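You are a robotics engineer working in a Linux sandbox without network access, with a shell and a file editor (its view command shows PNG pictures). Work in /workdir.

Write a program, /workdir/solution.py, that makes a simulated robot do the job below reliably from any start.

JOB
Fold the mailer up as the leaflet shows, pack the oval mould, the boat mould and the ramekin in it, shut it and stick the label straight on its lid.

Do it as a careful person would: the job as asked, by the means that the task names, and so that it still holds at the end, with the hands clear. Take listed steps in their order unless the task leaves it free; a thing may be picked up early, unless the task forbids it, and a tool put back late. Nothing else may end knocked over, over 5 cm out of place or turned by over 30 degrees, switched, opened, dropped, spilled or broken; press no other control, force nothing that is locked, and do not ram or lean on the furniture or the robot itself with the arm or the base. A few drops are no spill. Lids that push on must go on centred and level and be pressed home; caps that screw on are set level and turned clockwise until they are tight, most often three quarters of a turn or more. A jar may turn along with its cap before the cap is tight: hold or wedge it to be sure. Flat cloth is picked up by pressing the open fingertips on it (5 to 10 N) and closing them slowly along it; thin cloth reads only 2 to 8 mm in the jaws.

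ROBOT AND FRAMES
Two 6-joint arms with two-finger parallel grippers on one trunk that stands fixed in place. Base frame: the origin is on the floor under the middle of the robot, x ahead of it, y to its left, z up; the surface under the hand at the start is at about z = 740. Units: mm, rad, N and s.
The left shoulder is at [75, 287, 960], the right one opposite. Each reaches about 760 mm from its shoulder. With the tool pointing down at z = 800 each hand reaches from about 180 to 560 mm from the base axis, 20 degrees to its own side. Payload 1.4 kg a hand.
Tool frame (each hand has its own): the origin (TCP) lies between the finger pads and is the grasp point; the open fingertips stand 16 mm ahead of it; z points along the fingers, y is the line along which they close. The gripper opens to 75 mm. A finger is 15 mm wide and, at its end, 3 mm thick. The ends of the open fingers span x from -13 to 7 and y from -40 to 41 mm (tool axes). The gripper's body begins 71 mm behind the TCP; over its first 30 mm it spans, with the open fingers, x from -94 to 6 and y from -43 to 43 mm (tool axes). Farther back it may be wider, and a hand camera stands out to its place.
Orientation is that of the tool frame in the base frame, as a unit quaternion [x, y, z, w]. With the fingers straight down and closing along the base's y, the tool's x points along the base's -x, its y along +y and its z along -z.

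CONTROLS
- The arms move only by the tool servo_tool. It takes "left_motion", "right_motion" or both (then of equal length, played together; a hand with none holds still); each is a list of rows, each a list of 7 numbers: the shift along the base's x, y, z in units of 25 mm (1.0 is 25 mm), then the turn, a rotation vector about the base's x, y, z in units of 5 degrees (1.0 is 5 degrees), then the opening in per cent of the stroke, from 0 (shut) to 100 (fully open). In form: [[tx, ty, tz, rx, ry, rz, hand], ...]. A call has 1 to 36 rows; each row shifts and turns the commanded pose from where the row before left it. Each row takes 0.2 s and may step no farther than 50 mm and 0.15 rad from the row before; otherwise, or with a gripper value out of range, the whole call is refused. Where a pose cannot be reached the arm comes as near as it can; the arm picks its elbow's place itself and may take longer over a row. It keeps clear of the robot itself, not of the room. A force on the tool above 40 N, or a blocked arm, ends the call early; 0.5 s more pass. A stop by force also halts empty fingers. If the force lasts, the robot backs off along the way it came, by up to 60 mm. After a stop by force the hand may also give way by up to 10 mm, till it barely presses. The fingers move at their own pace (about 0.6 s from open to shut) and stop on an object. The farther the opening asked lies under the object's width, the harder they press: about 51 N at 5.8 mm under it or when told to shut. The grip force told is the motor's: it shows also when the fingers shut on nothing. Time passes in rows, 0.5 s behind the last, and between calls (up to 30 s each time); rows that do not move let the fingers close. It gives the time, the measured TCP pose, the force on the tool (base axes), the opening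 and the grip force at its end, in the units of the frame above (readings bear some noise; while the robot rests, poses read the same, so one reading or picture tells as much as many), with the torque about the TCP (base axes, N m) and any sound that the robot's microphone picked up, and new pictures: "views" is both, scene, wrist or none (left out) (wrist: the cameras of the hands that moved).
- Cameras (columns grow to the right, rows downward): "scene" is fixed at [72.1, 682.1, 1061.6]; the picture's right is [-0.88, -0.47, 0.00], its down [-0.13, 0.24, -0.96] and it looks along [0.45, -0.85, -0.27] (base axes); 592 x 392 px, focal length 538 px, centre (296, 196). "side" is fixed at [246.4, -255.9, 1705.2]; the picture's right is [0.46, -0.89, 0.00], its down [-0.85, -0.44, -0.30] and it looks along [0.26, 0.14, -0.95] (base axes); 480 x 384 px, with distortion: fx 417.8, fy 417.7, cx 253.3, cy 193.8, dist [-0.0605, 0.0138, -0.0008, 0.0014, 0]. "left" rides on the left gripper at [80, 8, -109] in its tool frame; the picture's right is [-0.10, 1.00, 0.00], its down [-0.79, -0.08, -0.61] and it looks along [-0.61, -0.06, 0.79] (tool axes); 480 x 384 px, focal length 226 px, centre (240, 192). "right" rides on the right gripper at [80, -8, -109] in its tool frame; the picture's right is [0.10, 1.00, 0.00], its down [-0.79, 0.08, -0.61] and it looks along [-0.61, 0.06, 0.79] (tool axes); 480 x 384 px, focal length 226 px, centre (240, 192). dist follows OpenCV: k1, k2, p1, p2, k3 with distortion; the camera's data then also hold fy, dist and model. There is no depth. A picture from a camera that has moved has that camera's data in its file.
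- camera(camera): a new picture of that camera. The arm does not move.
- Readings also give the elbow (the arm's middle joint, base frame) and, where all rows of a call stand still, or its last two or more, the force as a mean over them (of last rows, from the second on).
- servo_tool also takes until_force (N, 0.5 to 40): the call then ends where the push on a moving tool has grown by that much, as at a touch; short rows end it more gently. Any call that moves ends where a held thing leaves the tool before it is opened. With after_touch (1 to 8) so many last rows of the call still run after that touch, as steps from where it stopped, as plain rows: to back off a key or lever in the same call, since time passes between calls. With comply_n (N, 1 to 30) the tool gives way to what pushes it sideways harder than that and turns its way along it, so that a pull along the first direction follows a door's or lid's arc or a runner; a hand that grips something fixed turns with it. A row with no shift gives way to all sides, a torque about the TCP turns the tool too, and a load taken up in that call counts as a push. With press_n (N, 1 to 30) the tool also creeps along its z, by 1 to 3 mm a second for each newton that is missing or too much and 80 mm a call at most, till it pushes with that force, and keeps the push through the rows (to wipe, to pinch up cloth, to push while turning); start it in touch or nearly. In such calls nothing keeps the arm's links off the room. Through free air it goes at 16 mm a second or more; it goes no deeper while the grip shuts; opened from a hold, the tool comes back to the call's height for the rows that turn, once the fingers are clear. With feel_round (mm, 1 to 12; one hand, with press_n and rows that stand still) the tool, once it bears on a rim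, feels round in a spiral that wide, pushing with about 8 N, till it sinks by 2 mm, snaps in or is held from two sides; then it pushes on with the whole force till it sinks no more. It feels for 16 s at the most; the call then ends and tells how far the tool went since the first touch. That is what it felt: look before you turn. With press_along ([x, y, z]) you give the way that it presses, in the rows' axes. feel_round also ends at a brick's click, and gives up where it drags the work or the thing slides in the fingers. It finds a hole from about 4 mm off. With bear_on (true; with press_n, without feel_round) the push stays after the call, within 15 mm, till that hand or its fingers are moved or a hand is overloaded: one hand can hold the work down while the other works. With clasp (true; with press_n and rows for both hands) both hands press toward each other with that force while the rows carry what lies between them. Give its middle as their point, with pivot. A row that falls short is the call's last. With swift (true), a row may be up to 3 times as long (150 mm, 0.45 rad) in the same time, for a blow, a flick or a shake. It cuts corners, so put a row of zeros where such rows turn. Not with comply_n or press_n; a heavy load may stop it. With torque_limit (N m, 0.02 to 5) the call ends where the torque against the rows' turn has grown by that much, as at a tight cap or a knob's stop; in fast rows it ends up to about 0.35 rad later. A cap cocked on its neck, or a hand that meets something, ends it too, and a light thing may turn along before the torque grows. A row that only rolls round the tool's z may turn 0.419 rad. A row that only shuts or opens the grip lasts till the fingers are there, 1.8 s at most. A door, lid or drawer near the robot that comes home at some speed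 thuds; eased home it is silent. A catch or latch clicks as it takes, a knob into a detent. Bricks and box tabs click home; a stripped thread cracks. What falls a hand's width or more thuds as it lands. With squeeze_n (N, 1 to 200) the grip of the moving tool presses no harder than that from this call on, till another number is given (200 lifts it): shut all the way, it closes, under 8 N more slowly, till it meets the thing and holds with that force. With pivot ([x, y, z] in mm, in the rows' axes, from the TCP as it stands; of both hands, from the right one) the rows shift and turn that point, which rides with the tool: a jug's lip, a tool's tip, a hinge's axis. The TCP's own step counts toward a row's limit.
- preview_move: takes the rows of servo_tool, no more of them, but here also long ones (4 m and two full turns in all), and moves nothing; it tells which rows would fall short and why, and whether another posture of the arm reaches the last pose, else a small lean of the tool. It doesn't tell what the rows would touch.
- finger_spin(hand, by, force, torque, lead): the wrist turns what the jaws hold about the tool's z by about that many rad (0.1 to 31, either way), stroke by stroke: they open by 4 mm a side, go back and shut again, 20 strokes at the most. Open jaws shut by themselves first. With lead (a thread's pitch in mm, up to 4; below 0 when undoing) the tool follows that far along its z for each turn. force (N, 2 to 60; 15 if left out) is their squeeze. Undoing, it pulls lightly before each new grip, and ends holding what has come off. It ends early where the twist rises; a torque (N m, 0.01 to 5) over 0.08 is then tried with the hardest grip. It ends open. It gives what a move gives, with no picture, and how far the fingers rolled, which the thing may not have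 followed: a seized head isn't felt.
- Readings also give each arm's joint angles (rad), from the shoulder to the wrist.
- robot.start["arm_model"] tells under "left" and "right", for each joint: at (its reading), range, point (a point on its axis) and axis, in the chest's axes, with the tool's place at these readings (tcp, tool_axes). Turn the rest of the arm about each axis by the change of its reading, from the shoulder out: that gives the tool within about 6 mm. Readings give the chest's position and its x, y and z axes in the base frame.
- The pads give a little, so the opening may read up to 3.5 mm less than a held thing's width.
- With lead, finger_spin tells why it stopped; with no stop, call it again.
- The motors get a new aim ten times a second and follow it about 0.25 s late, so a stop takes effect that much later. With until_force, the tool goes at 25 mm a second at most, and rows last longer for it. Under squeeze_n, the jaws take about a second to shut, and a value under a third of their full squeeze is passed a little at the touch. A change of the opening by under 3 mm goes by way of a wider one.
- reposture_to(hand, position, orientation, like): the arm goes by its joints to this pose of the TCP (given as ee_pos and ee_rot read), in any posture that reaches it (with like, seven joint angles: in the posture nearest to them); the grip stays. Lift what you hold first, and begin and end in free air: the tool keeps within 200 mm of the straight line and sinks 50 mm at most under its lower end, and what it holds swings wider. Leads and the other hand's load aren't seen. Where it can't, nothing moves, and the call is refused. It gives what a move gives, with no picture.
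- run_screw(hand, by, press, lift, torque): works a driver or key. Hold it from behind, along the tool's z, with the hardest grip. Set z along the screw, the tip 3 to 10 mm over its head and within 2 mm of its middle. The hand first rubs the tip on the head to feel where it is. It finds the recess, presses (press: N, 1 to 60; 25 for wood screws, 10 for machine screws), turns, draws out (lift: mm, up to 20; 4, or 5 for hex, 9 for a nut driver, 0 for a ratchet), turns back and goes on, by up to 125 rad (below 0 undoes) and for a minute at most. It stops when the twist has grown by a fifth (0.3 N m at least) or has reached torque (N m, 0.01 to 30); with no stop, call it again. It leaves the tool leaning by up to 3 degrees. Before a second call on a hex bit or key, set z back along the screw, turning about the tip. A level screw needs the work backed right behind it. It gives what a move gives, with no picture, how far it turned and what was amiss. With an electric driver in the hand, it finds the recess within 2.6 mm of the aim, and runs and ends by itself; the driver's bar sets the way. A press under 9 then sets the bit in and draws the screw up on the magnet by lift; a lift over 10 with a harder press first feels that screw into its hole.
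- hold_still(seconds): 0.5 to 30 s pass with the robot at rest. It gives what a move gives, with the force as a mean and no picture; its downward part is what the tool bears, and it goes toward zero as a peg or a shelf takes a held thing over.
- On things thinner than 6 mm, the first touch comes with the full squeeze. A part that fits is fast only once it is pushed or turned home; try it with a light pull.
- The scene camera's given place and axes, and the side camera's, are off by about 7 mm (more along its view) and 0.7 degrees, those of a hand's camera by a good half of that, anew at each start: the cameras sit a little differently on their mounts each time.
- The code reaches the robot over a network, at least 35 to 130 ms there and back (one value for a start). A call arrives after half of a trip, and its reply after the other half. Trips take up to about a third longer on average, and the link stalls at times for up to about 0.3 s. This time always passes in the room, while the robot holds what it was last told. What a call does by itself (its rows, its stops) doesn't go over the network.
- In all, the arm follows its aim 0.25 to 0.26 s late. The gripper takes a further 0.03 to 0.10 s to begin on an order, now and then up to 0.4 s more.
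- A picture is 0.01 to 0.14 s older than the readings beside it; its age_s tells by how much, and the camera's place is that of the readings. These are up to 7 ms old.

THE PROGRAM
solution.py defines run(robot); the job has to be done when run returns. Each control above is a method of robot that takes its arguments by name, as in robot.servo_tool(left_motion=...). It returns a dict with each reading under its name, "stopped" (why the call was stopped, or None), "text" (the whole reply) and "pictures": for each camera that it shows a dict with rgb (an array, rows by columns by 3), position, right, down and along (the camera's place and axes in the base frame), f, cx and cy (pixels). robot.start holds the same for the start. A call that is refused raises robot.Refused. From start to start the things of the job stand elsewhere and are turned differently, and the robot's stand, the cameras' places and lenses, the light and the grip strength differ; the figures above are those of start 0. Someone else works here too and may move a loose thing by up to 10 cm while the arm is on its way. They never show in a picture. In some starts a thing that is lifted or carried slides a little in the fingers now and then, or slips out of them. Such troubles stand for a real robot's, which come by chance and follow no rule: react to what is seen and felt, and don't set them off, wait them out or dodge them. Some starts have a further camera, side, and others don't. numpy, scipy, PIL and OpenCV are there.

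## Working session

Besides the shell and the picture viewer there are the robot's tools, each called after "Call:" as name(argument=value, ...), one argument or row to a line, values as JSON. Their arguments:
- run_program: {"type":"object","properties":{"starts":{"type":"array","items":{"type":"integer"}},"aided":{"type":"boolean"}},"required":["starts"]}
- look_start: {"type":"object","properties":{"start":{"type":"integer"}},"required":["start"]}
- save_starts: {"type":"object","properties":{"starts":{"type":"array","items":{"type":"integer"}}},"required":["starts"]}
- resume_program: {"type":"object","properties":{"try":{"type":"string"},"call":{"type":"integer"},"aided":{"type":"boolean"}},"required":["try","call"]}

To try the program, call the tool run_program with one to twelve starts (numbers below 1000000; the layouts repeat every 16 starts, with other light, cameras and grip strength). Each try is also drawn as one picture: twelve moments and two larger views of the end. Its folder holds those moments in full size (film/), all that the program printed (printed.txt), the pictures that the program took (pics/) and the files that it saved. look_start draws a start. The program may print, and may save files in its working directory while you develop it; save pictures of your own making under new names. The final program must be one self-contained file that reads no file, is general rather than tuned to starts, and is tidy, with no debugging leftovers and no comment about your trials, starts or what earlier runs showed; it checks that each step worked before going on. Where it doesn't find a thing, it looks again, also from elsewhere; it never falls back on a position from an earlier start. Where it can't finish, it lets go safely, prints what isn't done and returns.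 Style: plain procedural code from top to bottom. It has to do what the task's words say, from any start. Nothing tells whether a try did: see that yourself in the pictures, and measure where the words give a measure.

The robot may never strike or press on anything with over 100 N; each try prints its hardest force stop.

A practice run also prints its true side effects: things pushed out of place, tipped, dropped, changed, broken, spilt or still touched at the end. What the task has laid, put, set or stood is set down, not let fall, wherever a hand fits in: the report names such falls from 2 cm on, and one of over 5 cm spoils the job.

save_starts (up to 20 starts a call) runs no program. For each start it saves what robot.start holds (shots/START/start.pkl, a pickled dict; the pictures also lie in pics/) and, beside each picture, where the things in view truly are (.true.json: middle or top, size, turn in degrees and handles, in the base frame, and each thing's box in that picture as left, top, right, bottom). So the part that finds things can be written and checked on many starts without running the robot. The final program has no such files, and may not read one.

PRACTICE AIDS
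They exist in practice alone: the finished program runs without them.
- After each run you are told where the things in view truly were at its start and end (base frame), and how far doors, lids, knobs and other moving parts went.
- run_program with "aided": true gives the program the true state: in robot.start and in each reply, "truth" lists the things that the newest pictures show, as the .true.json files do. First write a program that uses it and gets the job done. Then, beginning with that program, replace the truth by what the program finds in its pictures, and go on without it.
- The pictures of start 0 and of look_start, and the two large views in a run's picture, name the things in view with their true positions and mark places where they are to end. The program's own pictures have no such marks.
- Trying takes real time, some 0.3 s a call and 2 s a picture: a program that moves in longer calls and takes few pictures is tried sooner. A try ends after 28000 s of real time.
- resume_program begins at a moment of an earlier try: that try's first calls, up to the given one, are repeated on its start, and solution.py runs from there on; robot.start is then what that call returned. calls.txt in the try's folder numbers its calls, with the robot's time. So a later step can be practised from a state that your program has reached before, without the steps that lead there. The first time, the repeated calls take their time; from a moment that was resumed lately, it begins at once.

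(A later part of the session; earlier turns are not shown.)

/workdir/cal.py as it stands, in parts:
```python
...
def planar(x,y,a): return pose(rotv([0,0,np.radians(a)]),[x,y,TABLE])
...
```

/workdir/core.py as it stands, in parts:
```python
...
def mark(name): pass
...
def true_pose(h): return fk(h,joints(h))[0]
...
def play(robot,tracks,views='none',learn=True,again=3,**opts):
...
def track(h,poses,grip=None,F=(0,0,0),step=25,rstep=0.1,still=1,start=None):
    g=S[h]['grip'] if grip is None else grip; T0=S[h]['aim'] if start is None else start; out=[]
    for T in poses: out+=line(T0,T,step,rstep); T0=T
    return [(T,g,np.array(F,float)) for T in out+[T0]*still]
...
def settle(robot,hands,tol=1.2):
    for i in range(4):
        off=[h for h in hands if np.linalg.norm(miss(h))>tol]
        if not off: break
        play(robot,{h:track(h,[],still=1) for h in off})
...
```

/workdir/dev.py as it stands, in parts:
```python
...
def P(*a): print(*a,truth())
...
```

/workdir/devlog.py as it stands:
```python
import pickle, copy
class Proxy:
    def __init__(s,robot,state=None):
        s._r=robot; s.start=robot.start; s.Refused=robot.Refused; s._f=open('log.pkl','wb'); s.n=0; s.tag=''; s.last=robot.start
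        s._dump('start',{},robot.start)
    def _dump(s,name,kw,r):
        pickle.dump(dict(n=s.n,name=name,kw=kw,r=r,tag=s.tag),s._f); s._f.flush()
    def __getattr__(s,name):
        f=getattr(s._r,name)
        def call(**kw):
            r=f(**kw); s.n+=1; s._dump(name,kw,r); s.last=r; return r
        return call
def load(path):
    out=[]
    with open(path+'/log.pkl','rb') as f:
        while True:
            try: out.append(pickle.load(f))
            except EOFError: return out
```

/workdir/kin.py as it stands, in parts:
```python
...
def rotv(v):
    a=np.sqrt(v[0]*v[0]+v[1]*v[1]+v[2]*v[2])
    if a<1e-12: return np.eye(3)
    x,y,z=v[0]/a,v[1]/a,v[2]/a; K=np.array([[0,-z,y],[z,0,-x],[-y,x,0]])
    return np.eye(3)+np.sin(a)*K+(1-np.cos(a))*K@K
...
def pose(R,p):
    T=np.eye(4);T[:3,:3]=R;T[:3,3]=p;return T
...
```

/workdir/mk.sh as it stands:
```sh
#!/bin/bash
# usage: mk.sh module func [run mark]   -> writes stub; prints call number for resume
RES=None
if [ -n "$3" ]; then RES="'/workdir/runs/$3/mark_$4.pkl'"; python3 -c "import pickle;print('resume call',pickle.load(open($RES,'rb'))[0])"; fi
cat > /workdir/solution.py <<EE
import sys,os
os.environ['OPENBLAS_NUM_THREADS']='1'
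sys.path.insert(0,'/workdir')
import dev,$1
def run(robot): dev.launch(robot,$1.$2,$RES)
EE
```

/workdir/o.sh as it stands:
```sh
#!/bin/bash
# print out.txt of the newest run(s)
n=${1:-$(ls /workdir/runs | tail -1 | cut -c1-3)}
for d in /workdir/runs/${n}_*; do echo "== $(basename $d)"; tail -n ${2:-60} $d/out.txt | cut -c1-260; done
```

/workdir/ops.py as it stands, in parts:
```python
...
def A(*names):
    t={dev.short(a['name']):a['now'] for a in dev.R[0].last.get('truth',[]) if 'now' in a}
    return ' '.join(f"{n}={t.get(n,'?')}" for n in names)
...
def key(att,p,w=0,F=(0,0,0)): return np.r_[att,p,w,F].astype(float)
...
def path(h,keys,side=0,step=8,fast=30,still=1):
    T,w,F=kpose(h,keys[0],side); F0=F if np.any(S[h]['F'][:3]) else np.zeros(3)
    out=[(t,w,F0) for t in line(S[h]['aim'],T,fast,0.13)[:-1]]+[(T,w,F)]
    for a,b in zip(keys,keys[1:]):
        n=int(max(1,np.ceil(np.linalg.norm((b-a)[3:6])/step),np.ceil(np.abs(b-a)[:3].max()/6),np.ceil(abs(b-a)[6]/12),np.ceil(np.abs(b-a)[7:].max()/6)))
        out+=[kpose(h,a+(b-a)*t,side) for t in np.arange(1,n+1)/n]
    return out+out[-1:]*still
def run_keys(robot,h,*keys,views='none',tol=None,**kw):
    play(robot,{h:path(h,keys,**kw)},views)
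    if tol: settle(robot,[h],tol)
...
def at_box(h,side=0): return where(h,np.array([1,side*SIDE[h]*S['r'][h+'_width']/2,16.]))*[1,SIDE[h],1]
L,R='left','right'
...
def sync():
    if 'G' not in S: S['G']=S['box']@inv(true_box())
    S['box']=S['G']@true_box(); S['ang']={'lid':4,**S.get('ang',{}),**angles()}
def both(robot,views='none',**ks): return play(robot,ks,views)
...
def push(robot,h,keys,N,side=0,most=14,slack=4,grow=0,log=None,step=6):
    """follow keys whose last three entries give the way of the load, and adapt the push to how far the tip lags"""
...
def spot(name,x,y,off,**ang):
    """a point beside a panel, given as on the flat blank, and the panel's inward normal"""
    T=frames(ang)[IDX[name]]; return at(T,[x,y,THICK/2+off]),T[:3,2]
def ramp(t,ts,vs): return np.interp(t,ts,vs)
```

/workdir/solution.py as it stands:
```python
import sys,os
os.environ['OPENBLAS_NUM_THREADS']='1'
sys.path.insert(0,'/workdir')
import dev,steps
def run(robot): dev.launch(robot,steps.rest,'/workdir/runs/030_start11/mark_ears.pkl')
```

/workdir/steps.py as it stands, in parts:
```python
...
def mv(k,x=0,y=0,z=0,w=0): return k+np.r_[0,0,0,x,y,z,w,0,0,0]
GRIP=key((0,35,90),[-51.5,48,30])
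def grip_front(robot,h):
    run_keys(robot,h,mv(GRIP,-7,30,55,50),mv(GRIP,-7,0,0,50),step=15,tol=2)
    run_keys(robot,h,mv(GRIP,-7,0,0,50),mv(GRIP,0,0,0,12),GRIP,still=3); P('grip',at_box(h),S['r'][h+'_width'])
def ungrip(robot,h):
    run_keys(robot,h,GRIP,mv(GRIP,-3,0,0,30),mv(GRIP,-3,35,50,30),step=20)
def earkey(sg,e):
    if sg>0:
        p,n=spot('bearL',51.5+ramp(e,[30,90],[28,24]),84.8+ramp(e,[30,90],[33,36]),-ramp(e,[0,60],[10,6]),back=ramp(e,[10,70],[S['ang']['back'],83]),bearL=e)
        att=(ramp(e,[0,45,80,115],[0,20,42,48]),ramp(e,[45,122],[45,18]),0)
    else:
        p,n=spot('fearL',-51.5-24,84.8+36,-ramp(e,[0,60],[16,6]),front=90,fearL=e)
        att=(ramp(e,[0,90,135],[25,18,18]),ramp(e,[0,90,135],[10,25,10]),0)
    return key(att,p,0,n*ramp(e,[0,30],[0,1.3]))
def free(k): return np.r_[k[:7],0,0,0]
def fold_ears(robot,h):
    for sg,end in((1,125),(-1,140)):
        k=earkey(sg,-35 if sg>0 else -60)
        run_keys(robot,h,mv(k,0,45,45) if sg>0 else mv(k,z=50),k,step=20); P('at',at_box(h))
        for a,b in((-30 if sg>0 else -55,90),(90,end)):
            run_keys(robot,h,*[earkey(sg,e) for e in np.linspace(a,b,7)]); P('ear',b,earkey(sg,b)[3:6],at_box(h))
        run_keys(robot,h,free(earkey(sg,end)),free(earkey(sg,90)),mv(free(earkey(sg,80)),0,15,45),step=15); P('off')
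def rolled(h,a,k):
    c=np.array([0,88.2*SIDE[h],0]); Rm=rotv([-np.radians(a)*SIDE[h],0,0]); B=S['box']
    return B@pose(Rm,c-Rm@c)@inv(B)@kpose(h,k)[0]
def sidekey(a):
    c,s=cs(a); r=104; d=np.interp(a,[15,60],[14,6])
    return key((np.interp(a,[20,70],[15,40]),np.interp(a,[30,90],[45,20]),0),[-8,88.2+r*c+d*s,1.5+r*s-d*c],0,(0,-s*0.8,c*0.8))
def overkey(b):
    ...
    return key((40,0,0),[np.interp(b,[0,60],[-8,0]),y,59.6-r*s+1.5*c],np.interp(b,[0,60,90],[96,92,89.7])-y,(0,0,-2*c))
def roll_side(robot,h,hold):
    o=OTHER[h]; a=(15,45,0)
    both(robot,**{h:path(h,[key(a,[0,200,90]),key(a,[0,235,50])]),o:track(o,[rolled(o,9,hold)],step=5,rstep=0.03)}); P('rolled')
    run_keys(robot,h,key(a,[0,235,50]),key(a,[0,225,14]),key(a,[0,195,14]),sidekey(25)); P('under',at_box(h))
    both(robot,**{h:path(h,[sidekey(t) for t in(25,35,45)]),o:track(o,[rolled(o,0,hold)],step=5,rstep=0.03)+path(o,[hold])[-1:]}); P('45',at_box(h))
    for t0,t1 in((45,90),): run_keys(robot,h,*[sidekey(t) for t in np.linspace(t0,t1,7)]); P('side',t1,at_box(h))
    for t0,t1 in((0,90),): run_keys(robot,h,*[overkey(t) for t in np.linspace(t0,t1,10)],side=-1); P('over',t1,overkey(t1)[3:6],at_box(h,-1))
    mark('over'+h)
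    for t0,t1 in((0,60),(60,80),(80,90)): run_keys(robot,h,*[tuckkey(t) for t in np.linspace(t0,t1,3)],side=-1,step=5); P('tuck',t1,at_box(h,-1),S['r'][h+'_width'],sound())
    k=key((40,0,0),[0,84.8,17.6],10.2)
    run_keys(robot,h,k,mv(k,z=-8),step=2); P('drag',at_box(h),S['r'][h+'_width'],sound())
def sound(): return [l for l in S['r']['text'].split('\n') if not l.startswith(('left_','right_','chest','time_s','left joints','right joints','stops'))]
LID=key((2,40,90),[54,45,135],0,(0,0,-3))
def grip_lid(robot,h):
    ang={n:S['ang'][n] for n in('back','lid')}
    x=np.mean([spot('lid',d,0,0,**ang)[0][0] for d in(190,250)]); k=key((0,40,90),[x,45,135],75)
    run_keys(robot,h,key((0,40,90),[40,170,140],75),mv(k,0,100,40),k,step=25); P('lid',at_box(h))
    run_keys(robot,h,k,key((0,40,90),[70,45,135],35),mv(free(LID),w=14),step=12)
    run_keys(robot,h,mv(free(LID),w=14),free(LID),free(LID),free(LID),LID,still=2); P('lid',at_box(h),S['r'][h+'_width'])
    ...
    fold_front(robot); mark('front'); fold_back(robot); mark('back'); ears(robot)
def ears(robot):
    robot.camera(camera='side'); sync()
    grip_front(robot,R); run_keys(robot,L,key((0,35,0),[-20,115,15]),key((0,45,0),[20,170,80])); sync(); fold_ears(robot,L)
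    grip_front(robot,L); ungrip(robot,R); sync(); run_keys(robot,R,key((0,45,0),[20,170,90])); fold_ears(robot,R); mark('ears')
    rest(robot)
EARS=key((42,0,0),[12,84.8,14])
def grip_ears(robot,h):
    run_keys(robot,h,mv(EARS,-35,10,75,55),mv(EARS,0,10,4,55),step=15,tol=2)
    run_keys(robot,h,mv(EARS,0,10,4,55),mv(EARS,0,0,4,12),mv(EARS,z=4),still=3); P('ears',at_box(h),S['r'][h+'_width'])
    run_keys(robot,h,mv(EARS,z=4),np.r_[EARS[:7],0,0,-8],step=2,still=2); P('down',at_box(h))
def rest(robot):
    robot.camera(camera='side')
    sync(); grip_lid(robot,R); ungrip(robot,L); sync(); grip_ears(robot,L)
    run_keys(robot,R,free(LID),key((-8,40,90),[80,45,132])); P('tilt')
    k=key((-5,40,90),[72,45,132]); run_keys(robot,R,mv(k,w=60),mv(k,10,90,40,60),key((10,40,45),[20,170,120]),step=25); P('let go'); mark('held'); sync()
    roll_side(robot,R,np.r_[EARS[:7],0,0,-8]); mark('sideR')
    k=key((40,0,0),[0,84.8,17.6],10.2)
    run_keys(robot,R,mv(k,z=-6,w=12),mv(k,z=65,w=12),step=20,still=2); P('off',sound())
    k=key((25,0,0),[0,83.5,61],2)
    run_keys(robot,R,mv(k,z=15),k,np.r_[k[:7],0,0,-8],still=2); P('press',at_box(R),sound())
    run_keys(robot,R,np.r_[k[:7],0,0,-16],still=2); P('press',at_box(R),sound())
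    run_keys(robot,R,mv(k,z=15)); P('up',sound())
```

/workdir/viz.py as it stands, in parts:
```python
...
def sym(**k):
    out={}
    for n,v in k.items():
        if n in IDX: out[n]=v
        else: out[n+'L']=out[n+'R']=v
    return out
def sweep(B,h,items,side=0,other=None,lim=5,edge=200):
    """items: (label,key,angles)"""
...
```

```bash
cd /workdir
python3 - <<'E'
s=open('steps.py').read()
a=s.index("def earkey("); b=s.index("def sidekey(")
s=s[:a]+'''def earkey(sg,e):
    if sg>0:
        b=S['ang']['back']
        p,n=spot('bearL',51.5+ramp(e,[30,90],[28,24]),84.8+ramp(e,[30,90],[33,36]),-ramp(e,[0,60],[10,6]),back=ramp(e,[10,70,100,150],[b,max(b,83),max(b,83),b if b>80 else b-5]),bearL=e)
        att=(ramp(e,[0,45,80,115],[0,20,42,48]),ramp(e,[45,122,150],[45,18,10]),0)
    else:
        p,n=spot('fearL',-51.5-24,84.8+36,-ramp(e,[0,60],[16,6]),front=90,fearL=e)
        att=(ramp(e,[0,90,135],[25,18,18]),ramp(e,[0,90,135],[10,25,10]),0)
    return key(att,p,0,n*ramp(e,[0,30],[0,1.3]))
def free(k): return np.r_[k[:7],0,0,0]
def fold_ears(robot,h):
    for sg,end in((1,152),(-1,145)):
        k=earkey(sg,-35 if sg>0 else -60)
        run_keys(robot,h,mv(k,0,45,45) if sg>0 else mv(k,z=50),k,step=20); P('at',at_box(h))
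        for a,b in((-30 if sg>0 else -55,90),(90,end)):
            run_keys(robot,h,*[earkey(sg,e) for e in np.linspace(a,b,7)]); P('ear',b,earkey(sg,b)[3:6],at_box(h))
        run_keys(robot,h,free(earkey(sg,end)),free(earkey(sg,115)),free(earkey(sg,85)),mv(free(earkey(sg,75)),0,15,45),step=15); P('off')
def anchor(h): S[h]['held']=true_pose(h)
def rolled(h,a,F=0):
    c=np.array([0,88.2*SIDE[h],0]); Rm=rotv([-np.radians(a)*SIDE[h],0,0]); B=S['box']
    return track(h,[B@pose(Rm,c-Rm@c)@inv(B)@S[h]['held']],step=5,rstep=0.03,still=0)+[(S[h]['held'],S[h]['grip'],np.array([0,0,-F]))]*(F>0)
'''+s[b:]
s=s.replace("def roll_side(robot,h,hold):","def roll_side(robot,h):").replace("o:track(o,[rolled(o,9,hold)],step=5,rstep=0.03)","o:rolled(o,9)").replace("o:track(o,[rolled(o,0,hold)],step=5,rstep=0.03)+path(o,[hold])[-1:]","o:rolled(o,0,6)")
s=s.replace("P('down',at_box(h))\ndef rest","P('down',at_box(h)); anchor(h)\ndef rest")
a=s.index("    grip_front(robot,L); ungrip(robot,R)"); b=s.index("EARS=")
s=s[:a]+"    mark('earsL'); rest(robot)\n"+s[b:]
s=s.replace("sync(); grip_lid(robot,R); ungrip(robot,L); sync(); grip_ears(robot,L)","ungrip(robot,R); sync(); grip_lid(robot,R); sync(); grip_ears(robot,L)")
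s=s.replace("    roll_side(robot,R,np.r_[EARS[:7],0,0,-8]); mark('sideR')","    fold_ears(robot,R); mark('ears'); sync(); roll_side(robot,R); mark('sideR')")
open('steps.py','w').write(s)
E
cat > t1.py <<'E'
from viz import *
from steps import *
B=planar(417,-17,-2)
for b in (68,88):
  S['ang']={'back':b}
  ang=lambda **k:sym(front=90,back=b,lid=2,**k)
  sweep(B,L,[(f'{b} bear{e}',earkey(1,e),ang(bearL=max(e,0),fear=-37)) for e in (-35,0,45,90,125,152)],0,GRIP if b<80 else EARS,lim=8)
E
python3 t1.py;  ./mk.sh steps ears 028_start11 back
```

```text
68 bear-35: body/wingL=3  LR 
68 bear0: f-/bearL=-2 f+/bearL=-0  LR 
68 bear45: f-/bearL=-3 f+/bearL=-1  LR 
68 bear90: f-/bearL=0 f+/bearL=3  LR 
68 bear125: f-/bearL=3 f+/bearL=5  LR 
68 bear152: f-/bearL=0 f+/bearL=1  LR 
88 bear-35:   LR 
88 bear0: f-/bearL=4 f+/bearL=4  LR 
88 bear45: f-/bearL=0 f+/bearL=1  LR 
88 bear90: f-/bearL=0 f+/bearL=3  LR 
88 bear125: f-/bearL=2 f+/bearL=3  LR 
88 bear152: f-/bearL=1 f+/bearL=2  LR 
resume call 60
```

Call:
resume_program(
  try="028_start11",
  call=60,
  aided=true,
)

```text
start 11: the program ran to its end; ended at 237 s after 45 calls; force stops 0; side effects: sb box left front ear is still touched; sb box left back ear is still touched; picture: runs/032_start11/film.png
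truly, at the start (base frame, mm): mailer middle [427.0, -25.0, 741.0], turned -90.0 degrees; oval mould middle [450.0, -374.0, 749.0], turned -26.0 degrees; mailer inside top [431.0, -25.0, 743.0], turned -90.0 degrees; boat mould middle [470.0, 304.0, 748.0], turned 167.0 degrees; ramekin middle [577.0, 300.0, 751.0], turned 129.0 degrees; label middle [524.0, -355.0, 815.0], turned -90.0 degrees; mailer right front ear middle [348.0, -132.0, 741.0], turned to -0.0 degrees (shut 90.0, open 0.0); mailer left front ear middle [348.0, 83.0, 741.0], turned to -0.0 degrees (shut 90.0, open 0.0); mailer right wall top middle [427.0, -174.0, 741.0], turned to -0.0 degrees (shut 90.0, open 0.0); mailer right outer wall middle [427.0, -142.0, 741.0], turned to -0.0 degrees (shut 90.0, open 0.0); mailer right inner wall middle [427.0, -206.0, 741.0], turned to -0.0 degrees (shut 90.0, open 0.0); mailer left wall top middle [427.0, 125.0, 741.0], turned to -0.0 degrees (shut 90.0, open 0.0); mailer left outer wall middle [427.0, 93.0, 741.0], turned to -0.0 degrees (shut 90.0, open 0.0); mailer left inner wall middle [427.0, 157.0, 741.0], turned to -0.0 degrees (shut 90.0, open 0.0); mailer front wall middle [347.0, -24.0, 741.0], turned to -0.0 degrees (shut 90.0, open 0.0); mailer right back ear middle [506.0, -132.0, 741.0], turned to 0.0 degrees (shut 90.0, open 0.0)
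truly, at the end (base frame, mm): mailer middle [423.0, -27.0, 741.0], turned -91.0 degrees; oval mould middle [450.0, -374.0, 749.0], turned -26.0 degrees; mailer inside top [427.0, -27.0, 743.0], turned -91.0 degrees; boat mould middle [470.0, 304.0, 748.0], turned 167.0 degrees; ramekin middle [577.0, 300.0, 751.0], turned 129.0 degrees; label middle [524.0, -355.0, 815.0], turned -90.0 degrees; mailer left front ear middle [395.0, 59.0, 770.0], turned to 89.1 degrees (shut 90.0, open 0.0); mailer left outer wall middle [425.0, 90.0, 742.0], turned to 0.9 degrees (shut 90.0, open 0.0); mailer left back ear middle [469.0, 57.0, 776.0], turned to 89.0 degrees (shut 90.0, open 0.0); mailer right inner wall middle [420.0, -144.0, 799.0], turned to 69.3 degrees (shut 90.0, open 0.0); mailer left wall top middle [426.0, 123.0, 743.0], turned to 0.9 degrees (shut 90.0, open 0.0); mailer right front ear middle [391.0, -115.0, 770.0], turned to 81.9 degrees (shut 90.0, open 0.0); mailer right back ear middle [469.0, -127.0, 774.0], turned to 51.7 degrees (shut 90.0, open 0.0); mailer right outer wall middle [420.0, -140.0, 758.0], turned to 34.5 degrees (shut 90.0, open 0.0); mailer right wall top middle [420.0, -164.0, 778.0], turned to 37.2 degrees (shut 90.0, open 0.0); mailer left inner wall middle [426.0, 154.0, 744.0], turned to 0.6 degrees (shut 90.0, open 0.0)
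truly, parts that move: mailer right front ear turns from 90 (shut) to 0 (open) degrees: -0 at the start, -37.2 to 156.2 on the way, 81.9 at the end; mailer left front ear turns from 90 (shut) to 0 (open) degrees: -0 at the start, -37.2 to 144.5 on the way, 89.1 at the end; mailer right wall top turns from 90 (shut) to 0 (open) degrees: -0 at the start, -0 to 73.2 on the way, 37.2 at the end; mailer right outer wall turns from 90 (shut) to 0 (open) degrees: -0 at the start, -0 to 90.4 on the way, 34.5 at the end; mailer right inner wall turns from 90 (shut) to 0 (open) degrees: -0 at the start, -0 to 123.5 on the way, 69.3 at the end; mailer left wall top turns from 90 (shut) to 0 (open) degrees: -0 at the start, -0 to 1 on the way, 0.9 at the end; mailer left outer wall turns from 90 (shut) to 0 (open) degrees: -0 at the start, -0 to 5.3 on the way, 0.9 at the end; mailer left inner wall turns from 90 (shut) to 0 (open) degrees: -0 at the start, -0 to 0.6 on the way, 0.6 at the end
```

```bash
cd /workdir; ./o.sh 032 90
```

```text
== 032_start11
64 grip [-52.8  44.5  32.5] 2.5 Lfear=-37 Rfear=-37 front=90 @[423.0, -20.0, 742.0] -3 t0
66 at [ 83.9 102.4  21.3] back=71 @[423.0, -19.0, 742.0] -2 t0
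67 ear 90 [18.7 90.8 29.7] [18.4 86.5 32.9] Lbear=94 back=74 front=93 @[413.0, -18.0, 742.0] 0 t0
68 ear 152 [40.6 55.8 32.3] [45.1 53.7 36.2] Lbear=150 back=53 lid=3 @[416.0, -19.0, 742.0] -1 t0
69 off Lbear=78 @[416.0, -19.0, 742.0] -1 t0
70 at [-93.1  91.3  22.6] back=55 @[416.0, -19.0, 742.0] -1 t0
71 ear 90 [-15.5  90.8  25.5] [-17.3  89.2  26.9] Lfear=84 @[420.0, -19.0, 742.0] -1 t0
72 ear 145 [-25.9  58.8  25.5] [-25.2  59.3  27.5] Lfear=144 @[420.0, -19.0, 742.0] -1 t0
73 off Lfear=75 @[420.0, -19.0, 742.0] -1 t0
73 MARK earsL
76 lid [ 93.1  41.6 138.5]  @[420.0, -19.0, 741.0] -1 t0
78 lid [ 52.7  50.1 128.1] 0.0  @[420.0, -19.0, 741.0] -1 t0
81 ears [14.  85.7 18.7] 1.9 Lbear=88 Lfear=88 front=88 @[420.0, -17.0, 742.0] -1 t0
82 down [12.5 85.9 16.4] Lbear=90 Lfear=90 back=57 @[420.0, -17.0, 742.0] -1 t0
83 tilt  @[420.0, -17.0, 742.0] -1 t0
84 let go  @[420.0, -17.0, 742.0] -1 t0
84 MARK held
85 at [ 88.6 106.2   5.9]  @[420.0, -17.0, 742.0] -1 t0
86 ear 90 [18.7 90.8 29.7] [16.4 82.7 32. ] Lbear=92 Lfear=92 Rbear=27 @[418.0, -16.0, 741.0] -2 t0
87 ear 152 [48.2 55.8 34. ] [51.8 54.  36. ] back=59 @[419.0, -16.0, 741.0] -2 t0
88 off  @[419.0, -16.0, 741.0] -2 t0
89 at [-94.6  88.9  23. ]  @[419.0, -16.0, 741.0] -2 t0
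90 ear 90 [-15.5  90.8  25.5] [-16.9  90.3  26.7] Lfear=91 Rfear=85 @[422.0, -18.0, 742.0] 0 t0
91 ear 145 [-25.9  58.8  25.5] [-27.8  58.5  26.3] Lfear=92 Rfear=156 @[420.0, -16.0, 741.0] -2 t0
92 off Rfear=81 @[420.0, -17.0, 741.0] -2 t0
92 MARK ears
93 rolled Lbear=88 Lfear=88 Louter=4 @[424.0, -14.0, 753.0] 1 t6
94 under [-10.9 189.6  36.1] Lfear=90 Rinner=2 Router=6 Rtop=3 @[423.0, -11.0, 754.0] 0 t7
95 45 [-11.1 170.8  67.5] Lbear=92 Lfear=92 Louter=2 Rinner=12 Router=27 Rtop=14 @[423.0, -15.0, 744.0] -1 t2
96 side 90 [ -6.9  96.1 105.7] Rfear=88 Rinner=7 Router=80 Rtop=10 @[423.0, -15.0, 742.0] -1 t1
97 over 90 [-8.  39.  61.1] [-6.  37.4 60.4] Rbear=86 Rinner=33 Router=84 Rtop=73 @[423.0, -15.0, 742.0] -2 t0
97 MARK overright
98 tuck 60 [-1.5 54.1 24.6] 32.9 [] Rbear=90 Rinner=92 Router=89 Rtop=59 @[423.0, -15.0, 741.0] -1 t0
99 tuck 80 [ 2.  66.  20.6] 20.5 [] Rinner=116 Rtop=49 @[424.0, -15.0, 741.0] -1 t0
100 tuck 90 [ 2.1 74.3 18.9] 11.9 [] Rinner=123 Router=90 Rtop=51 @[424.0, -15.0, 742.0] -1 t0
101 drag [ 5.6 79.1 16. ] 12.5 [] Rfear=90 @[425.0, -15.0, 741.0] -1 t0
101 MARK sideR
102 off [] Lbear=89 Lfear=89 Rbear=63 Rfear=84 Rinner=69 Router=48 Rtop=37 @[423.0, -27.0, 742.0] -1 t0
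103 press [-16.5  88.6  40.4] [] Rbear=52 Rfear=82 Router=34 @[423.0, -27.0, 741.0] -1 t0
104 press [-25.3  85.2  27.8] []  @[423.0, -27.0, 741.0] -1 t0
105 up []  @[423.0, -27.0, 741.0] -1 t0
105 END real 126 cpu 3 sim 237.0
```

```bash
cd /workdir; python3 - <<'E'
s=open('devlog.py').read()
s=s.replace("s.n=0;","s.n=0; s.known={};").replace("    def _dump(s,name,kw,r):\n","    def _dump(s,name,kw,r):\n        s.known.update({a['name']:a for a in r.get('truth') or []})\n")
open('devlog.py','w').write(s)
s=open('ops.py').read()
s=s.replace("dev.R[0].last.get('truth',[])","dev.R[0].known.values()")
open('ops.py','w').write(s)
s=open('steps.py').read()
a=s.index("def ears(robot):"); b=s.index("EARS=")
s=s[:a]+'''def ears(robot):
    robot.camera(camera='side'); sync()
    grip_lid(robot,R); run_keys(robot,L,key((0,35,0),[-20,115,15]),key((0,45,0),[20,170,80])); sync(); fold_ears(robot,L)
    mark('earsL'); rest(robot)
'''+s[b:]
s=s.replace("ungrip(robot,R); sync(); grip_lid(robot,R); sync(); grip_ears(robot,L)","sync(); grip_ears(robot,L)")
s=s.replace("LID=key((2,40,90),[54,45,135],0,(0,0,-3))","LID=key((2,40,90),[54,45,135],0,(0,0,-6))")
s=s.replace("front=90,fearL=e)","front=S['ang']['front'],fearL=e)")
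open('steps.py','w').write(s)
E
./mk.sh steps ears 028_start11 back
```

```text
resume call 60
```

Call:
resume_program(
  try="028_start11",
  call=60,
  aided=true,
)

```text
start 11: the program ran to its end; ended at 229 s after 44 calls; force stops 0; side effects: sb box left front ear is still touched; sb box left back ear is still touched; sb box right inner is still touched; picture: runs/033_start11/film.png
truly, at the start (base frame, mm): mailer middle [427.0, -25.0, 741.0], turned -90.0 degrees; oval mould middle [450.0, -374.0, 749.0], turned -26.0 degrees; mailer inside top [431.0, -25.0, 743.0], turned -90.0 degrees; boat mould middle [470.0, 304.0, 748.0], turned 167.0 degrees; ramekin middle [577.0, 300.0, 751.0], turned 129.0 degrees; label middle [524.0, -355.0, 815.0], turned -90.0 degrees; mailer right front ear middle [348.0, -132.0, 741.0], turned to -0.0 degrees (shut 90.0, open 0.0); mailer left front ear middle [348.0, 83.0, 741.0], turned to -0.0 degrees (shut 90.0, open 0.0); mailer right wall top middle [427.0, -174.0, 741.0], turned to -0.0 degrees (shut 90.0, open 0.0); mailer right outer wall middle [427.0, -142.0, 741.0], turned to -0.0 degrees (shut 90.0, open 0.0); mailer right inner wall middle [427.0, -206.0, 741.0], turned to -0.0 degrees (shut 90.0, open 0.0); mailer left wall top middle [427.0, 125.0, 741.0], turned to -0.0 degrees (shut 90.0, open 0.0); mailer left outer wall middle [427.0, 93.0, 741.0], turned to -0.0 degrees (shut 90.0, open 0.0); mailer left inner wall middle [427.0, 157.0, 741.0], turned to -0.0 degrees (shut 90.0, open 0.0); mailer front wall middle [347.0, -24.0, 741.0], turned to -0.0 degrees (shut 90.0, open 0.0); mailer right back ear middle [506.0, -132.0, 741.0], turned to 0.0 degrees (shut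 90.0, open 0.0)
truly, at the end (base frame, mm): mailer middle [423.0, -20.0, 742.0], turned -90.0 degrees; oval mould middle [450.0, -374.0, 749.0], turned -26.0 degrees; mailer inside top [427.0, -20.0, 743.0], turned -90.0 degrees; boat mould middle [470.0, 304.0, 748.0], turned 167.0 degrees; ramekin middle [577.0, 300.0, 751.0], turned 129.0 degrees; label middle [524.0, -355.0, 815.0], turned -90.0 degrees; mailer left back ear middle [454.0, 66.0, 770.0], turned to 88.0 degrees (shut 90.0, open 0.0); mailer right inner wall middle [424.0, -115.0, 803.0], turned to 75.1 degrees (shut 90.0, open 0.0); mailer left front ear middle [388.0, 66.0, 773.0], turned to 87.2 degrees (shut 90.0, open 0.0); mailer left outer wall middle [423.0, 98.0, 742.0], turned to 0.8 degrees (shut 90.0, open 0.0); mailer right wall top middle [424.0, -142.0, 792.0], turned to 34.7 degrees (shut 90.0, open 0.0); mailer right front ear middle [388.0, -109.0, 773.0], turned to 77.8 degrees (shut 90.0, open 0.0); mailer left wall top middle [423.0, 130.0, 742.0], turned to 0.8 degrees (shut 90.0, open 0.0); mailer right outer wall middle [424.0, -125.0, 765.0], turned to 53.6 degrees (shut 90.0, open 0.0); mailer right back ear middle [454.0, -107.0, 770.0], turned to 84.5 degrees (shut 90.0, open 0.0); mailer right lid wing middle [482.0, -118.0, 850.0], turned to -1.4 degrees (shut 90.0, open 0.0)
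truly, parts that move: mailer right front ear turns from 90 (shut) to 0 (open) degrees: -0 at the start, -37.2 to 129 on the way, 77.8 at the end; mailer left front ear turns from 90 (shut) to 0 (open) degrees: -0 at the start, -37.2 to 149.4 on the way, 87.2 at the end; mailer right wall top turns from 90 (shut) to 0 (open) degrees: -0 at the start, -0 to 69.4 on the way, 34.7 at the end; mailer right outer wall turns from 90 (shut) to 0 (open) degrees: -0 at the start, -0 to 90.4 on the way, 53.6 at the end; mailer right inner wall turns from 90 (shut) to 0 (open) degrees: -0 at the start, -0 to 121.6 on the way, 75.1 at the end; mailer left wall top turns from 90 (shut) to 0 (open) degrees: -0 at the start, -0 to 0.9 on the way, 0.8 at the end; mailer left outer wall turns from 90 (shut) to 0 (open) degrees: -0 at the start, -0 to 7.8 on the way, 0.8 at the end; mailer left inner wall turns from 90 (shut) to 0 (open) degrees: -0 at the start, -0 to 0.5 on the way, 0.5 at the end
```

```bash
cd /workdir; ./o.sh 033 90
```

```text
== 033_start11
62 lid [ 93.4  42.9 136.5] Lfear=-37 back=72 front=83 lid=3 @[424.0, -19.0, 742.0] -2 t0
64 lid [ 52.1  48.5 131. ] 2.1  @[424.0, -19.0, 742.0] -2 t0
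66 at [ 81.6 103.8  33.3] back=86 @[424.0, -19.0, 742.0] -2 t0
67 ear 90 [17.1 90.8 27.7] [12.3 87.5 29.1] Lbear=90 @[422.0, -18.0, 742.0] -2 t0
68 ear 152 [30.9 55.8 26.8] [34.  51.4 34.2] Lbear=163 lid=5 @[422.0, -18.0, 742.0] -2 t0
69 off Lbear=85 @[422.0, -18.0, 742.0] -2 t0
70 at [-96.   87.5  21.2]  @[422.0, -18.0, 742.0] -2 t0
71 ear 90 [-18.6  90.8  29.7] [-20.9  89.9  30.6] Lfear=83 front=92 @[422.0, -18.0, 741.0] -2 t0
72 ear 145 [-29.   58.8  28.4] [-30.1  57.8  29.9] Lfear=149 front=85 @[422.0, -18.0, 741.0] -2 t0
73 off Lfear=78 @[422.0, -18.0, 741.0] -2 t0
73 MARK earsL
78 ears [10.7 84.  16.8] 2.1 Lbear=89 Lfear=89 @[421.0, -17.0, 741.0] -2 t0
79 down [ 9.8 85.4 14.6]  @[421.0, -17.0, 742.0] -2 t0
80 tilt lid=-8 @[425.0, -18.0, 742.0] -1 t0
81 let go front=81 lid=-1 @[428.0, -20.0, 742.0] 1 t0
81 MARK held
82 at [ 78.8 104.7  28.4]  @[428.0, -20.0, 742.0] 1 t0
83 ear 90 [16.4 90.8 26.8] [10.4 89.8 23.1] Lbear=93 Lfear=94 Rbear=83 Rfear=-37 @[422.0, -16.0, 742.0] -4 t0
84 ear 152 [30.2 55.8 26.3] [37.1 50.9 32.8] Lbear=87 Lfear=86 Rbear=160 back=88 @[431.0, -21.0, 742.0] 2 t0
85 off Rbear=83 @[431.0, -21.0, 742.0] 2 t0
86 at [-97.8  90.1  14.9]  @[431.0, -21.0, 742.0] 2 t0
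87 ear 90 [-19.7  90.8  30.8] [-21.   90.9  31.5] Rfear=86 @[432.0, -21.0, 742.0] 2 t0
88 ear 145 [-30.   58.8  29.2] [-29.6  59.1  30.3] Lbear=93 Lfear=93 Rfear=129 @[424.0, -16.0, 741.0] -3 t0
89 off Rfear=66 @[426.0, -17.0, 742.0] -2 t0
89 MARK ears
90 rolled Lbear=87 Lfear=86 Louter=8 @[431.0, -13.0, 753.0] 2 t8
91 under [ -9.1 189.1  34.8] Rinner=2 Router=5 Rtop=2 @[430.0, -11.0, 754.0] 2 t8
92 45 [-10.2 167.5  68.9] Lbear=89 Lfear=89 Louter=1 Rfear=68 Rinner=8 Router=34 Rtop=9 @[429.0, -14.0, 744.0] 0 t2
93 side 90 [ -8.2  96.1 105.7] Rfear=86 Rinner=6 Router=81 Rtop=7 @[428.0, -13.0, 741.0] 0 t0
94 over 90 [-8.  39.  61.1] [-5.7 35.8 62.6] Rbear=89 Rfear=91 Rinner=30 Router=88 Rtop=69 @[427.0, -12.0, 741.0] -2 t0
94 MARK overright
95 tuck 60 [-0.3 52.6 26.7] 32.6 [] Lfear=91 Rfear=89 Rinner=88 Rtop=63 front=76 @[427.0, -12.0, 741.0] -2 t0
96 tuck 80 [ 1.1 66.  23.8] 18.0 [] Rinner=109 Router=89 Rtop=58 @[427.0, -12.0, 741.0] -1 t0
97 STOP stopped in row 4 (right hand): the held thing left the tool; the comma
98 STOP stopped in row 3 (right hand): the held thing left the tool; the comma
99 tuck 90 [ 3.  73.2 23. ] 10.9 [] Lfear=89 Rinner=122 Rtop=54 @[427.0, -13.0, 741.0] 0 t0
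100 drag [ 4.9 79.  21. ] 10.9 [] front=78 @[427.0, -13.0, 741.0] 0 t0
100 MARK sideR
101 off [] Rbear=84 Rfear=76 Rinner=70 Router=50 Rtop=36 @[424.0, -20.0, 742.0] 0 t1
102 press [ 4.4 80.7 65.9] [] Lfear=87 Rfear=83 Rinner=81 Router=52 @[424.0, -20.0, 741.0] 0 t0
103 press [ 0.4 74.8 61.7] [] Rfear=102 Rinner=84 Router=60 Rtop=33 @[424.0, -20.0, 741.0] 0 t0
104 up [] Rfear=78 Rinner=75 Router=54 Rtop=35 @[423.0, -20.0, 742.0] 0 t0
104 END real 134 cpu 3 sim 229.1
```

```bash
cd /workdir
python3 - <<'E'
s=open('steps.py').read()
a=s.index("EARS=key("); b=s.index("    fold_ears(robot,R); mark('ears')")
s=s[:a]+'''EARS=key((40,0,0),[11,84.8,19])
def W(): return A('front','back','lid')
def grip_ears(robot,h):
    o=OTHER[h]; k=key((-6,40,90),[76,45,133],16)
    both(robot,**{h:path(h,[mv(EARS,-35,10,70,55),mv(EARS,0,10,0,55)],step=15),o:path(o,[mv(free(LID),w=16),k])}); settle(robot,[h],2); P('in',W())
    run_keys(robot,h,mv(EARS,0,10,0,55),mv(EARS,w=12),EARS,still=3); P('ears',at_box(h),S['r'][h+'_width'],W())
    both(robot,**{h:path(h,[EARS,np.r_[mv(EARS,z=-6)[:7],0,0,-12]],step=2,still=2),o:path(o,[k,mv(k,-4)])}); P('down',at_box(h),W()); anchor(h)
    run_keys(robot,o,mv(k,-4),mv(k,20)); P('push',W())
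    run_keys(robot,o,mv(k,20),mv(k,-10,w=44),mv(k,0,90,40,44),key((10,40,45),[20,170,120]),step=25); P('let go',W())
def rest(robot):
    robot.camera(camera='side')
    sync(); grip_ears(robot,L); mark('held'); sync()
'''+s[b:]
s=s.replace("for sg,end in((1,152),(-1,145)):","for sg,end in((1,148),(-1,152)):").replace("rolled(o,0,6)","rolled(o,0,12)")
s=s.replace("P('45',at_box(h))","P('45',at_box(h),W())").replace("P('side',t1,at_box(h))","P('side',t1,at_box(h),W())").replace("P('rolled')","P('rolled',W())").replace("step=15); P('off')\ndef anchor","step=15); P('off',W())\ndef anchor")
open('steps.py','w').write(s)
E
./mk.sh steps rest 033_start11 earsL
```

```text
resume call 73
```

Call:
resume_program(
  try="033_start11",
  call=73,
  aided=true,
)

```text
start 11: the program ran to its end; ended at 231 s after 31 calls; force stops 0; side effects: sb box left front ear is still touched; sb box left back ear is still touched; sb box right inner is still touched; picture: runs/034_start11/film.png
truly, at the start (base frame, mm): mailer middle [427.0, -25.0, 741.0], turned -90.0 degrees; oval mould middle [450.0, -374.0, 749.0], turned -26.0 degrees; mailer inside top [431.0, -25.0, 743.0], turned -90.0 degrees; boat mould middle [470.0, 304.0, 748.0], turned 167.0 degrees; ramekin middle [577.0, 300.0, 751.0], turned 129.0 degrees; label middle [524.0, -355.0, 815.0], turned -90.0 degrees; mailer right front ear middle [348.0, -132.0, 741.0], turned to -0.0 degrees (shut 90.0, open 0.0); mailer left front ear middle [348.0, 83.0, 741.0], turned to -0.0 degrees (shut 90.0, open 0.0); mailer right wall top middle [427.0, -174.0, 741.0], turned to -0.0 degrees (shut 90.0, open 0.0); mailer right outer wall middle [427.0, -142.0, 741.0], turned to -0.0 degrees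 (shut 90.0, open 0.0); mailer right inner wall middle [427.0, -206.0, 741.0], turned to -0.0 degrees (shut 90.0, open 0.0); mailer left wall top middle [427.0, 125.0, 741.0], turned to -0.0 degrees (shut 90.0, open 0.0); mailer left outer wall middle [427.0, 93.0, 741.0], turned to -0.0 degrees (shut 90.0, open 0.0); mailer left inner wall middle [427.0, 157.0, 741.0], turned to -0.0 degrees (shut 90.0, open 0.0); mailer front wall middle [347.0, -24.0, 741.0], turned to -0.0 degrees (shut 90.0, open 0.0); mailer right back ear middle [506.0, -132.0, 741.0], turned to 0.0 degrees (shut 90.0, open 0.0)
truly, at the end (base frame, mm): mailer middle [422.0, -10.0, 742.0], turned -93.0 degrees; oval mould middle [450.0, -374.0, 749.0], turned -26.0 degrees; mailer inside top [426.0, -10.0, 743.0], turned -93.0 degrees; boat mould middle [470.0, 304.0, 748.0], turned 167.0 degrees; ramekin middle [577.0, 300.0, 751.0], turned 129.0 degrees; label middle [524.0, -355.0, 815.0], turned -90.0 degrees; mailer right inner wall middle [417.0, -109.0, 802.0], turned to 70.8 degrees (shut 90.0, open 0.0); mailer left front ear middle [392.0, 76.0, 772.0], turned to 90.1 degrees (shut 90.0, open 0.0); mailer left back ear middle [460.0, 73.0, 773.0], turned to 89.9 degrees (shut 90.0, open 0.0); mailer left outer wall middle [427.0, 107.0, 742.0], turned to 0.8 degrees (shut 90.0, open 0.0); mailer right wall top middle [416.0, -136.0, 789.0], turned to 39.7 degrees (shut 90.0, open 0.0); mailer right front ear middle [384.0, -98.0, 772.0], turned to 79.4 degrees (shut 90.0, open 0.0); mailer right outer wall middle [417.0, -117.0, 764.0], turned to 49.5 degrees (shut 90.0, open 0.0); mailer right back ear middle [453.0, -98.0, 773.0], turned to 85.2 degrees (shut 90.0, open 0.0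); mailer left wall top middle [428.0, 140.0, 742.0], turned to 0.8 degrees (shut 90.0, open 0.0); mailer right lid wing middle [489.0, -111.0, 848.0], turned to 0.4 degrees (shut 90.0, open 0.0)
truly, parts that move: mailer right front ear turns from 90 (shut) to 0 (open) degrees: -0 at the start, -37.2 to 152.7 on the way, 79.4 at the end; mailer left front ear turns from 90 (shut) to 0 (open) degrees: -0 at the start, -37.2 to 148.8 on the way, 90.1 at the end; mailer right wall top turns from 90 (shut) to 0 (open) degrees: -0 at the start, -0 to 71.5 on the way, 39.7 at the end; mailer right outer wall turns from 90 (shut) to 0 (open) degrees: -0 at the start, -0 to 90.4 on the way, 49.5 at the end; mailer right inner wall turns from 90 (shut) to 0 (open) degrees: -0 at the start, -0 to 120 on the way, 70.8 at the end; mailer left wall top turns from 90 (shut) to 0 (open) degrees: -0 at the start, -0 to 0.9 on the way, 0.8 at the end; mailer left outer wall turns from 90 (shut) to 0 (open) degrees: -0 at the start, -0 to 6.6 on the way, 0.8 at the end; mailer left inner wall turns from 90 (shut) to 0 (open) degrees: -0 at the start, -0 to 0.5 on the way, 0.4 at the end
```

```bash
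cd /workdir; ./o.sh 034 90
```

```text
== 034_start11
78 in front=82.2 back=75.3 lid=3.5 Lbear=86 Lfear=77 front=82 lid=4 @[418.0, -19.0, 741.0] -4 t0
79 ears [11.1 86.9 18.2] 2.1 front=82.0 back=75.3 lid=4.0 Lbear=91 Lfear=91 back=75 @[421.0, -12.0, 742.0] -3 t0
80 down [ 8.2 88.8 15.7] front=82.2 back=76.8 lid=3.4  @[419.0, -13.0, 742.0] -3 t0
81 push front=82.2 back=77.0 lid=-2.6 back=77 lid=-3 @[419.0, -13.0, 742.0] -3 t0
82 let go front=82.3 back=77.2 lid=-2.6  @[419.0, -13.0, 742.0] -3 t0
82 MARK held
83 at [ 80.5 102.7  18.9]  @[420.0, -13.0, 742.0] -3 t0
84 ear 90 [18.7 90.8 29.7] [18.2 85.4 31.2] Lbear=92 Lfear=94 Rbear=93 Rfear=-37 @[419.0, -12.0, 742.0] -4 t0
85 ear 148 [35.6 57.4 31.6] [41.1 53.9 34.4] Rbear=163 lid=0 @[419.0, -12.0, 741.0] -4 t0
86 off front=82.3 back=77.8 lid=0.5 Rbear=85 @[419.0, -12.0, 741.0] -4 t0
87 at [-96.7  90.3  14.8]  @[419.0, -12.0, 741.0] -4 t0
88 ear 90 [-19.   90.8  30.1] [-19.8  89.7  28.1] Rfear=84 @[420.0, -13.0, 742.0] -3 t0
89 ear 152 [-32.7  55.8  28.3] [-29.6  55.6  30.1] Rfear=153 @[420.0, -13.0, 741.0] -4 t0
90 off front=82.5 back=78.1 lid=0.5 Rfear=79 @[420.0, -13.0, 741.0] -4 t0
90 MARK ears
91 rolled front=82.2 back=78.0 lid=0.5 Lbear=88 Lfear=87 Louter=6 @[425.0, -9.0, 753.0] 1 t7
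92 under [ -6.8 189.7  35.3] Rinner=2 Router=6 Rtop=3 @[425.0, -7.0, 754.0] 0 t7
93 45 [-10.6 169.   69.3] front=82.0 back=77.9 lid=0.5 Lbear=91 Lfear=92 Louter=1 Rinner=8 Router=36 Rtop=9 @[422.0, -11.0, 742.0] -2 t0
94 side 90 [ -6.8  94.6 104.9] front=82.0 back=77.9 lid=0.5 Rbear=87 Rfear=88 Rinner=5 Router=83 Rtop=6 @[422.0, -10.0, 741.0] -2 t0
95 over 90 [-8.  39.  61.1] [-6.6 35.2 63.3] Rbear=94 Rinner=26 Router=89 Rtop=71 @[421.0, -10.0, 741.0] -3 t0
95 MARK overright
96 tuck 60 [-0.7 53.4 25.6] 32.7 [] Rbear=90 Rinner=82 Rtop=69 @[421.0, -10.0, 741.0] -3 t0
97 STOP stopped in row 6 (right hand): the held thing left the tool; the comma
98 tuck 80 [ 1.2 67.7 21.8] 17.7 [] Rinner=106 Rtop=62 @[422.0, -10.0, 742.0] -3 t0
99 tuck 90 [ 0.9 75.6 20.6] 9.5 [] Rfear=90 Rinner=119 Rtop=59 @[422.0, -10.0, 742.0] -3 t0
100 drag [ 2.1 79.2 15.7] 10.3 [] Rtop=58 @[422.0, -10.0, 741.0] -3 t0
100 MARK sideR
101 off [] Rbear=85 Rfear=80 Rinner=68 Router=51 Rtop=38 @[422.0, -10.0, 742.0] -3 t0
102 press [ 3.4 83.7 63.8] [] Lfear=90 Rinner=76 Rtop=42 @[422.0, -10.0, 741.0] -3 t0
103 press [ 0.7 85.1 61. ] [] Rbear=88 @[422.0, -10.0, 741.0] -3 t0
104 up [] Rbear=85 Rinner=71 Router=50 Rtop=40 @[422.0, -10.0, 742.0] -3 t0
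104 END real 89 cpu 3 sim 230.6
```

```bash
cd /workdir; python3 - <<'E'
s=open('steps.py').read()
a=s.index("EARS=key("); b=s.index("    run_keys(robot,o,mv(k,-4),mv(k,20))")
s=s[:a]+'''EARS=key((40,0,0),[12,84.8,23])
def W(): return A('front','back','lid')
def grip_ears(robot,h):
    o=OTHER[h]; k=key((-4,40,90),[68,45,133],16)
    both(robot,**{h:path(h,[mv(EARS,-35,10,70,55),mv(EARS,0,10,0,55)],step=15),o:path(o,[mv(free(LID),w=16),k])}); settle(robot,[h],2); P('in',W())
    run_keys(robot,h,mv(EARS,0,10,0,55),mv(EARS,w=12))
    play(robot,{h:path(h,[EARS],still=5)},squeeze_n=8); P('ears',at_box(h),S['r'][h+'_width'],W())
    low=np.r_[mv(EARS,z=-12)[:7],0,0,-12]
    both(robot,**{h:path(h,[EARS,low],step=2,still=2),o:path(o,[k,mv(k,-10)],step=2)}); P('down',at_box(h),W(),S['r'][h+'_grip_force'])
    play(robot,{h:path(h,[low],still=3)},squeeze_n=200); P('tight',at_box(h),W(),S['r'][h+'_grip_force']); anchor(h)
    k=mv(k,-6)
'''+s[b:]
open('steps.py','w').write(s)
E
./mk.sh steps rest 033_start11 earsL
```

```text
resume call 73
```

Call:
resume_program(
  try="033_start11",
  call=73,
  aided=true,
)

```text
start 11: the program ran to its end; ended at 229 s after 31 calls; force stops 0; side effects: sb box left front ear is still touched; sb box left back ear is still touched; sb box flap is still touched; picture: runs/035_start11/film.png
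truly, at the start (base frame, mm): mailer middle [427.0, -25.0, 741.0], turned -90.0 degrees; oval mould middle [450.0, -374.0, 749.0], turned -26.0 degrees; mailer inside top [431.0, -25.0, 743.0], turned -90.0 degrees; boat mould middle [470.0, 304.0, 748.0], turned 167.0 degrees; ramekin middle [577.0, 300.0, 751.0], turned 129.0 degrees; label middle [524.0, -355.0, 815.0], turned -90.0 degrees; mailer right front ear middle [348.0, -132.0, 741.0], turned to -0.0 degrees (shut 90.0, open 0.0); mailer left front ear middle [348.0, 83.0, 741.0], turned to -0.0 degrees (shut 90.0, open 0.0); mailer right wall top middle [427.0, -174.0, 741.0], turned to -0.0 degrees (shut 90.0, open 0.0); mailer right outer wall middle [427.0, -142.0, 741.0], turned to -0.0 degrees (shut 90.0, open 0.0); mailer right inner wall middle [427.0, -206.0, 741.0], turned to -0.0 degrees (shut 90.0, open 0.0); mailer left wall top middle [427.0, 125.0, 741.0], turned to -0.0 degrees (shut 90.0, open 0.0); mailer left outer wall middle [427.0, 93.0, 741.0], turned to -0.0 degrees (shut 90.0, open 0.0); mailer left inner wall middle [427.0, 157.0, 741.0], turned to -0.0 degrees (shut 90.0, open 0.0); mailer front wall middle [347.0, -24.0, 741.0], turned to -0.0 degrees (shut 90.0, open 0.0); mailer right back ear middle [506.0, -132.0, 741.0], turned to 0.0 degrees (shut 90.0, open 0.0)
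truly, at the end (base frame, mm): mailer middle [417.0, -19.0, 741.0], turned -92.0 degrees; oval mould middle [450.0, -374.0, 749.0], turned -26.0 degrees; mailer inside top [421.0, -19.0, 743.0], turned -92.0 degrees; boat mould middle [470.0, 304.0, 748.0], turned 167.0 degrees; ramekin middle [577.0, 300.0, 751.0], turned 129.0 degrees; label middle [524.0, -355.0, 815.0], turned -90.0 degrees; mailer left back ear middle [448.0, 64.0, 768.0], turned to 90.6 degrees (shut 90.0, open 0.0); mailer left front ear middle [390.0, 66.0, 770.0], turned to 90.7 degrees (shut 90.0, open 0.0); mailer left outer wall middle [421.0, 98.0, 742.0], turned to 0.8 degrees (shut 90.0, open 0.0); mailer right lid wing middle [467.0, -119.0, 849.0], turned to -1.4 degrees (shut 90.0, open 0.0); mailer left wall top middle [423.0, 130.0, 742.0], turned to 0.9 degrees (shut 90.0, open 0.0); mailer right front ear middle [379.0, -116.0, 770.0], turned to 54.1 degrees (shut 90.0, open 0.0); mailer right back ear middle [456.0, -127.0, 769.0], turned to 17.2 degrees (shut 90.0, open 0.0); mailer right outer wall middle [412.0, -137.0, 742.0], turned to 0.5 degrees (shut 90.0, open 0.0); mailer left inner wall middle [424.0, 162.0, 743.0], turned to 0.6 degrees (shut 90.0, open 0.0); mailer lid middle [471.0, -21.0, 849.0], turned to -8.6 degrees (shut 90.0, open 0.0)
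truly, parts that move: mailer right front ear turns from 90 (shut) to 0 (open) degrees: -0 at the start, -37.1 to 158.1 on the way, 54.1 at the end; mailer left front ear turns from 90 (shut) to 0 (open) degrees: -0 at the start, -0 to 93 on the way, 90.7 at the end; mailer right wall top turns from 90 (shut) to 0 (open) degrees: -0 at the start, -0 to 59 on the way, 29.9 at the end; mailer right outer wall turns from 90 (shut) to 0 (open) degrees: -0 at the start, -0 to 2.1 on the way, 0.5 at the end; mailer right inner wall turns from 90 (shut) to 0 (open) degrees: -0 at the start, -0.5 to 11.7 on the way, -0.5 at the end; mailer left wall top turns from 90 (shut) to 0 (open) degrees: -0 at the start, -0 to 1 on the way, 0.9 at the end; mailer left outer wall turns from 90 (shut) to 0 (open) degrees: -0 at the start, -0 to 6.2 on the way, 0.8 at the end; mailer left inner wall turns from 90 (shut) to 0 (open) degrees: -0 at the start, -0 to 0.6 on the way, 0.6 at the end
```

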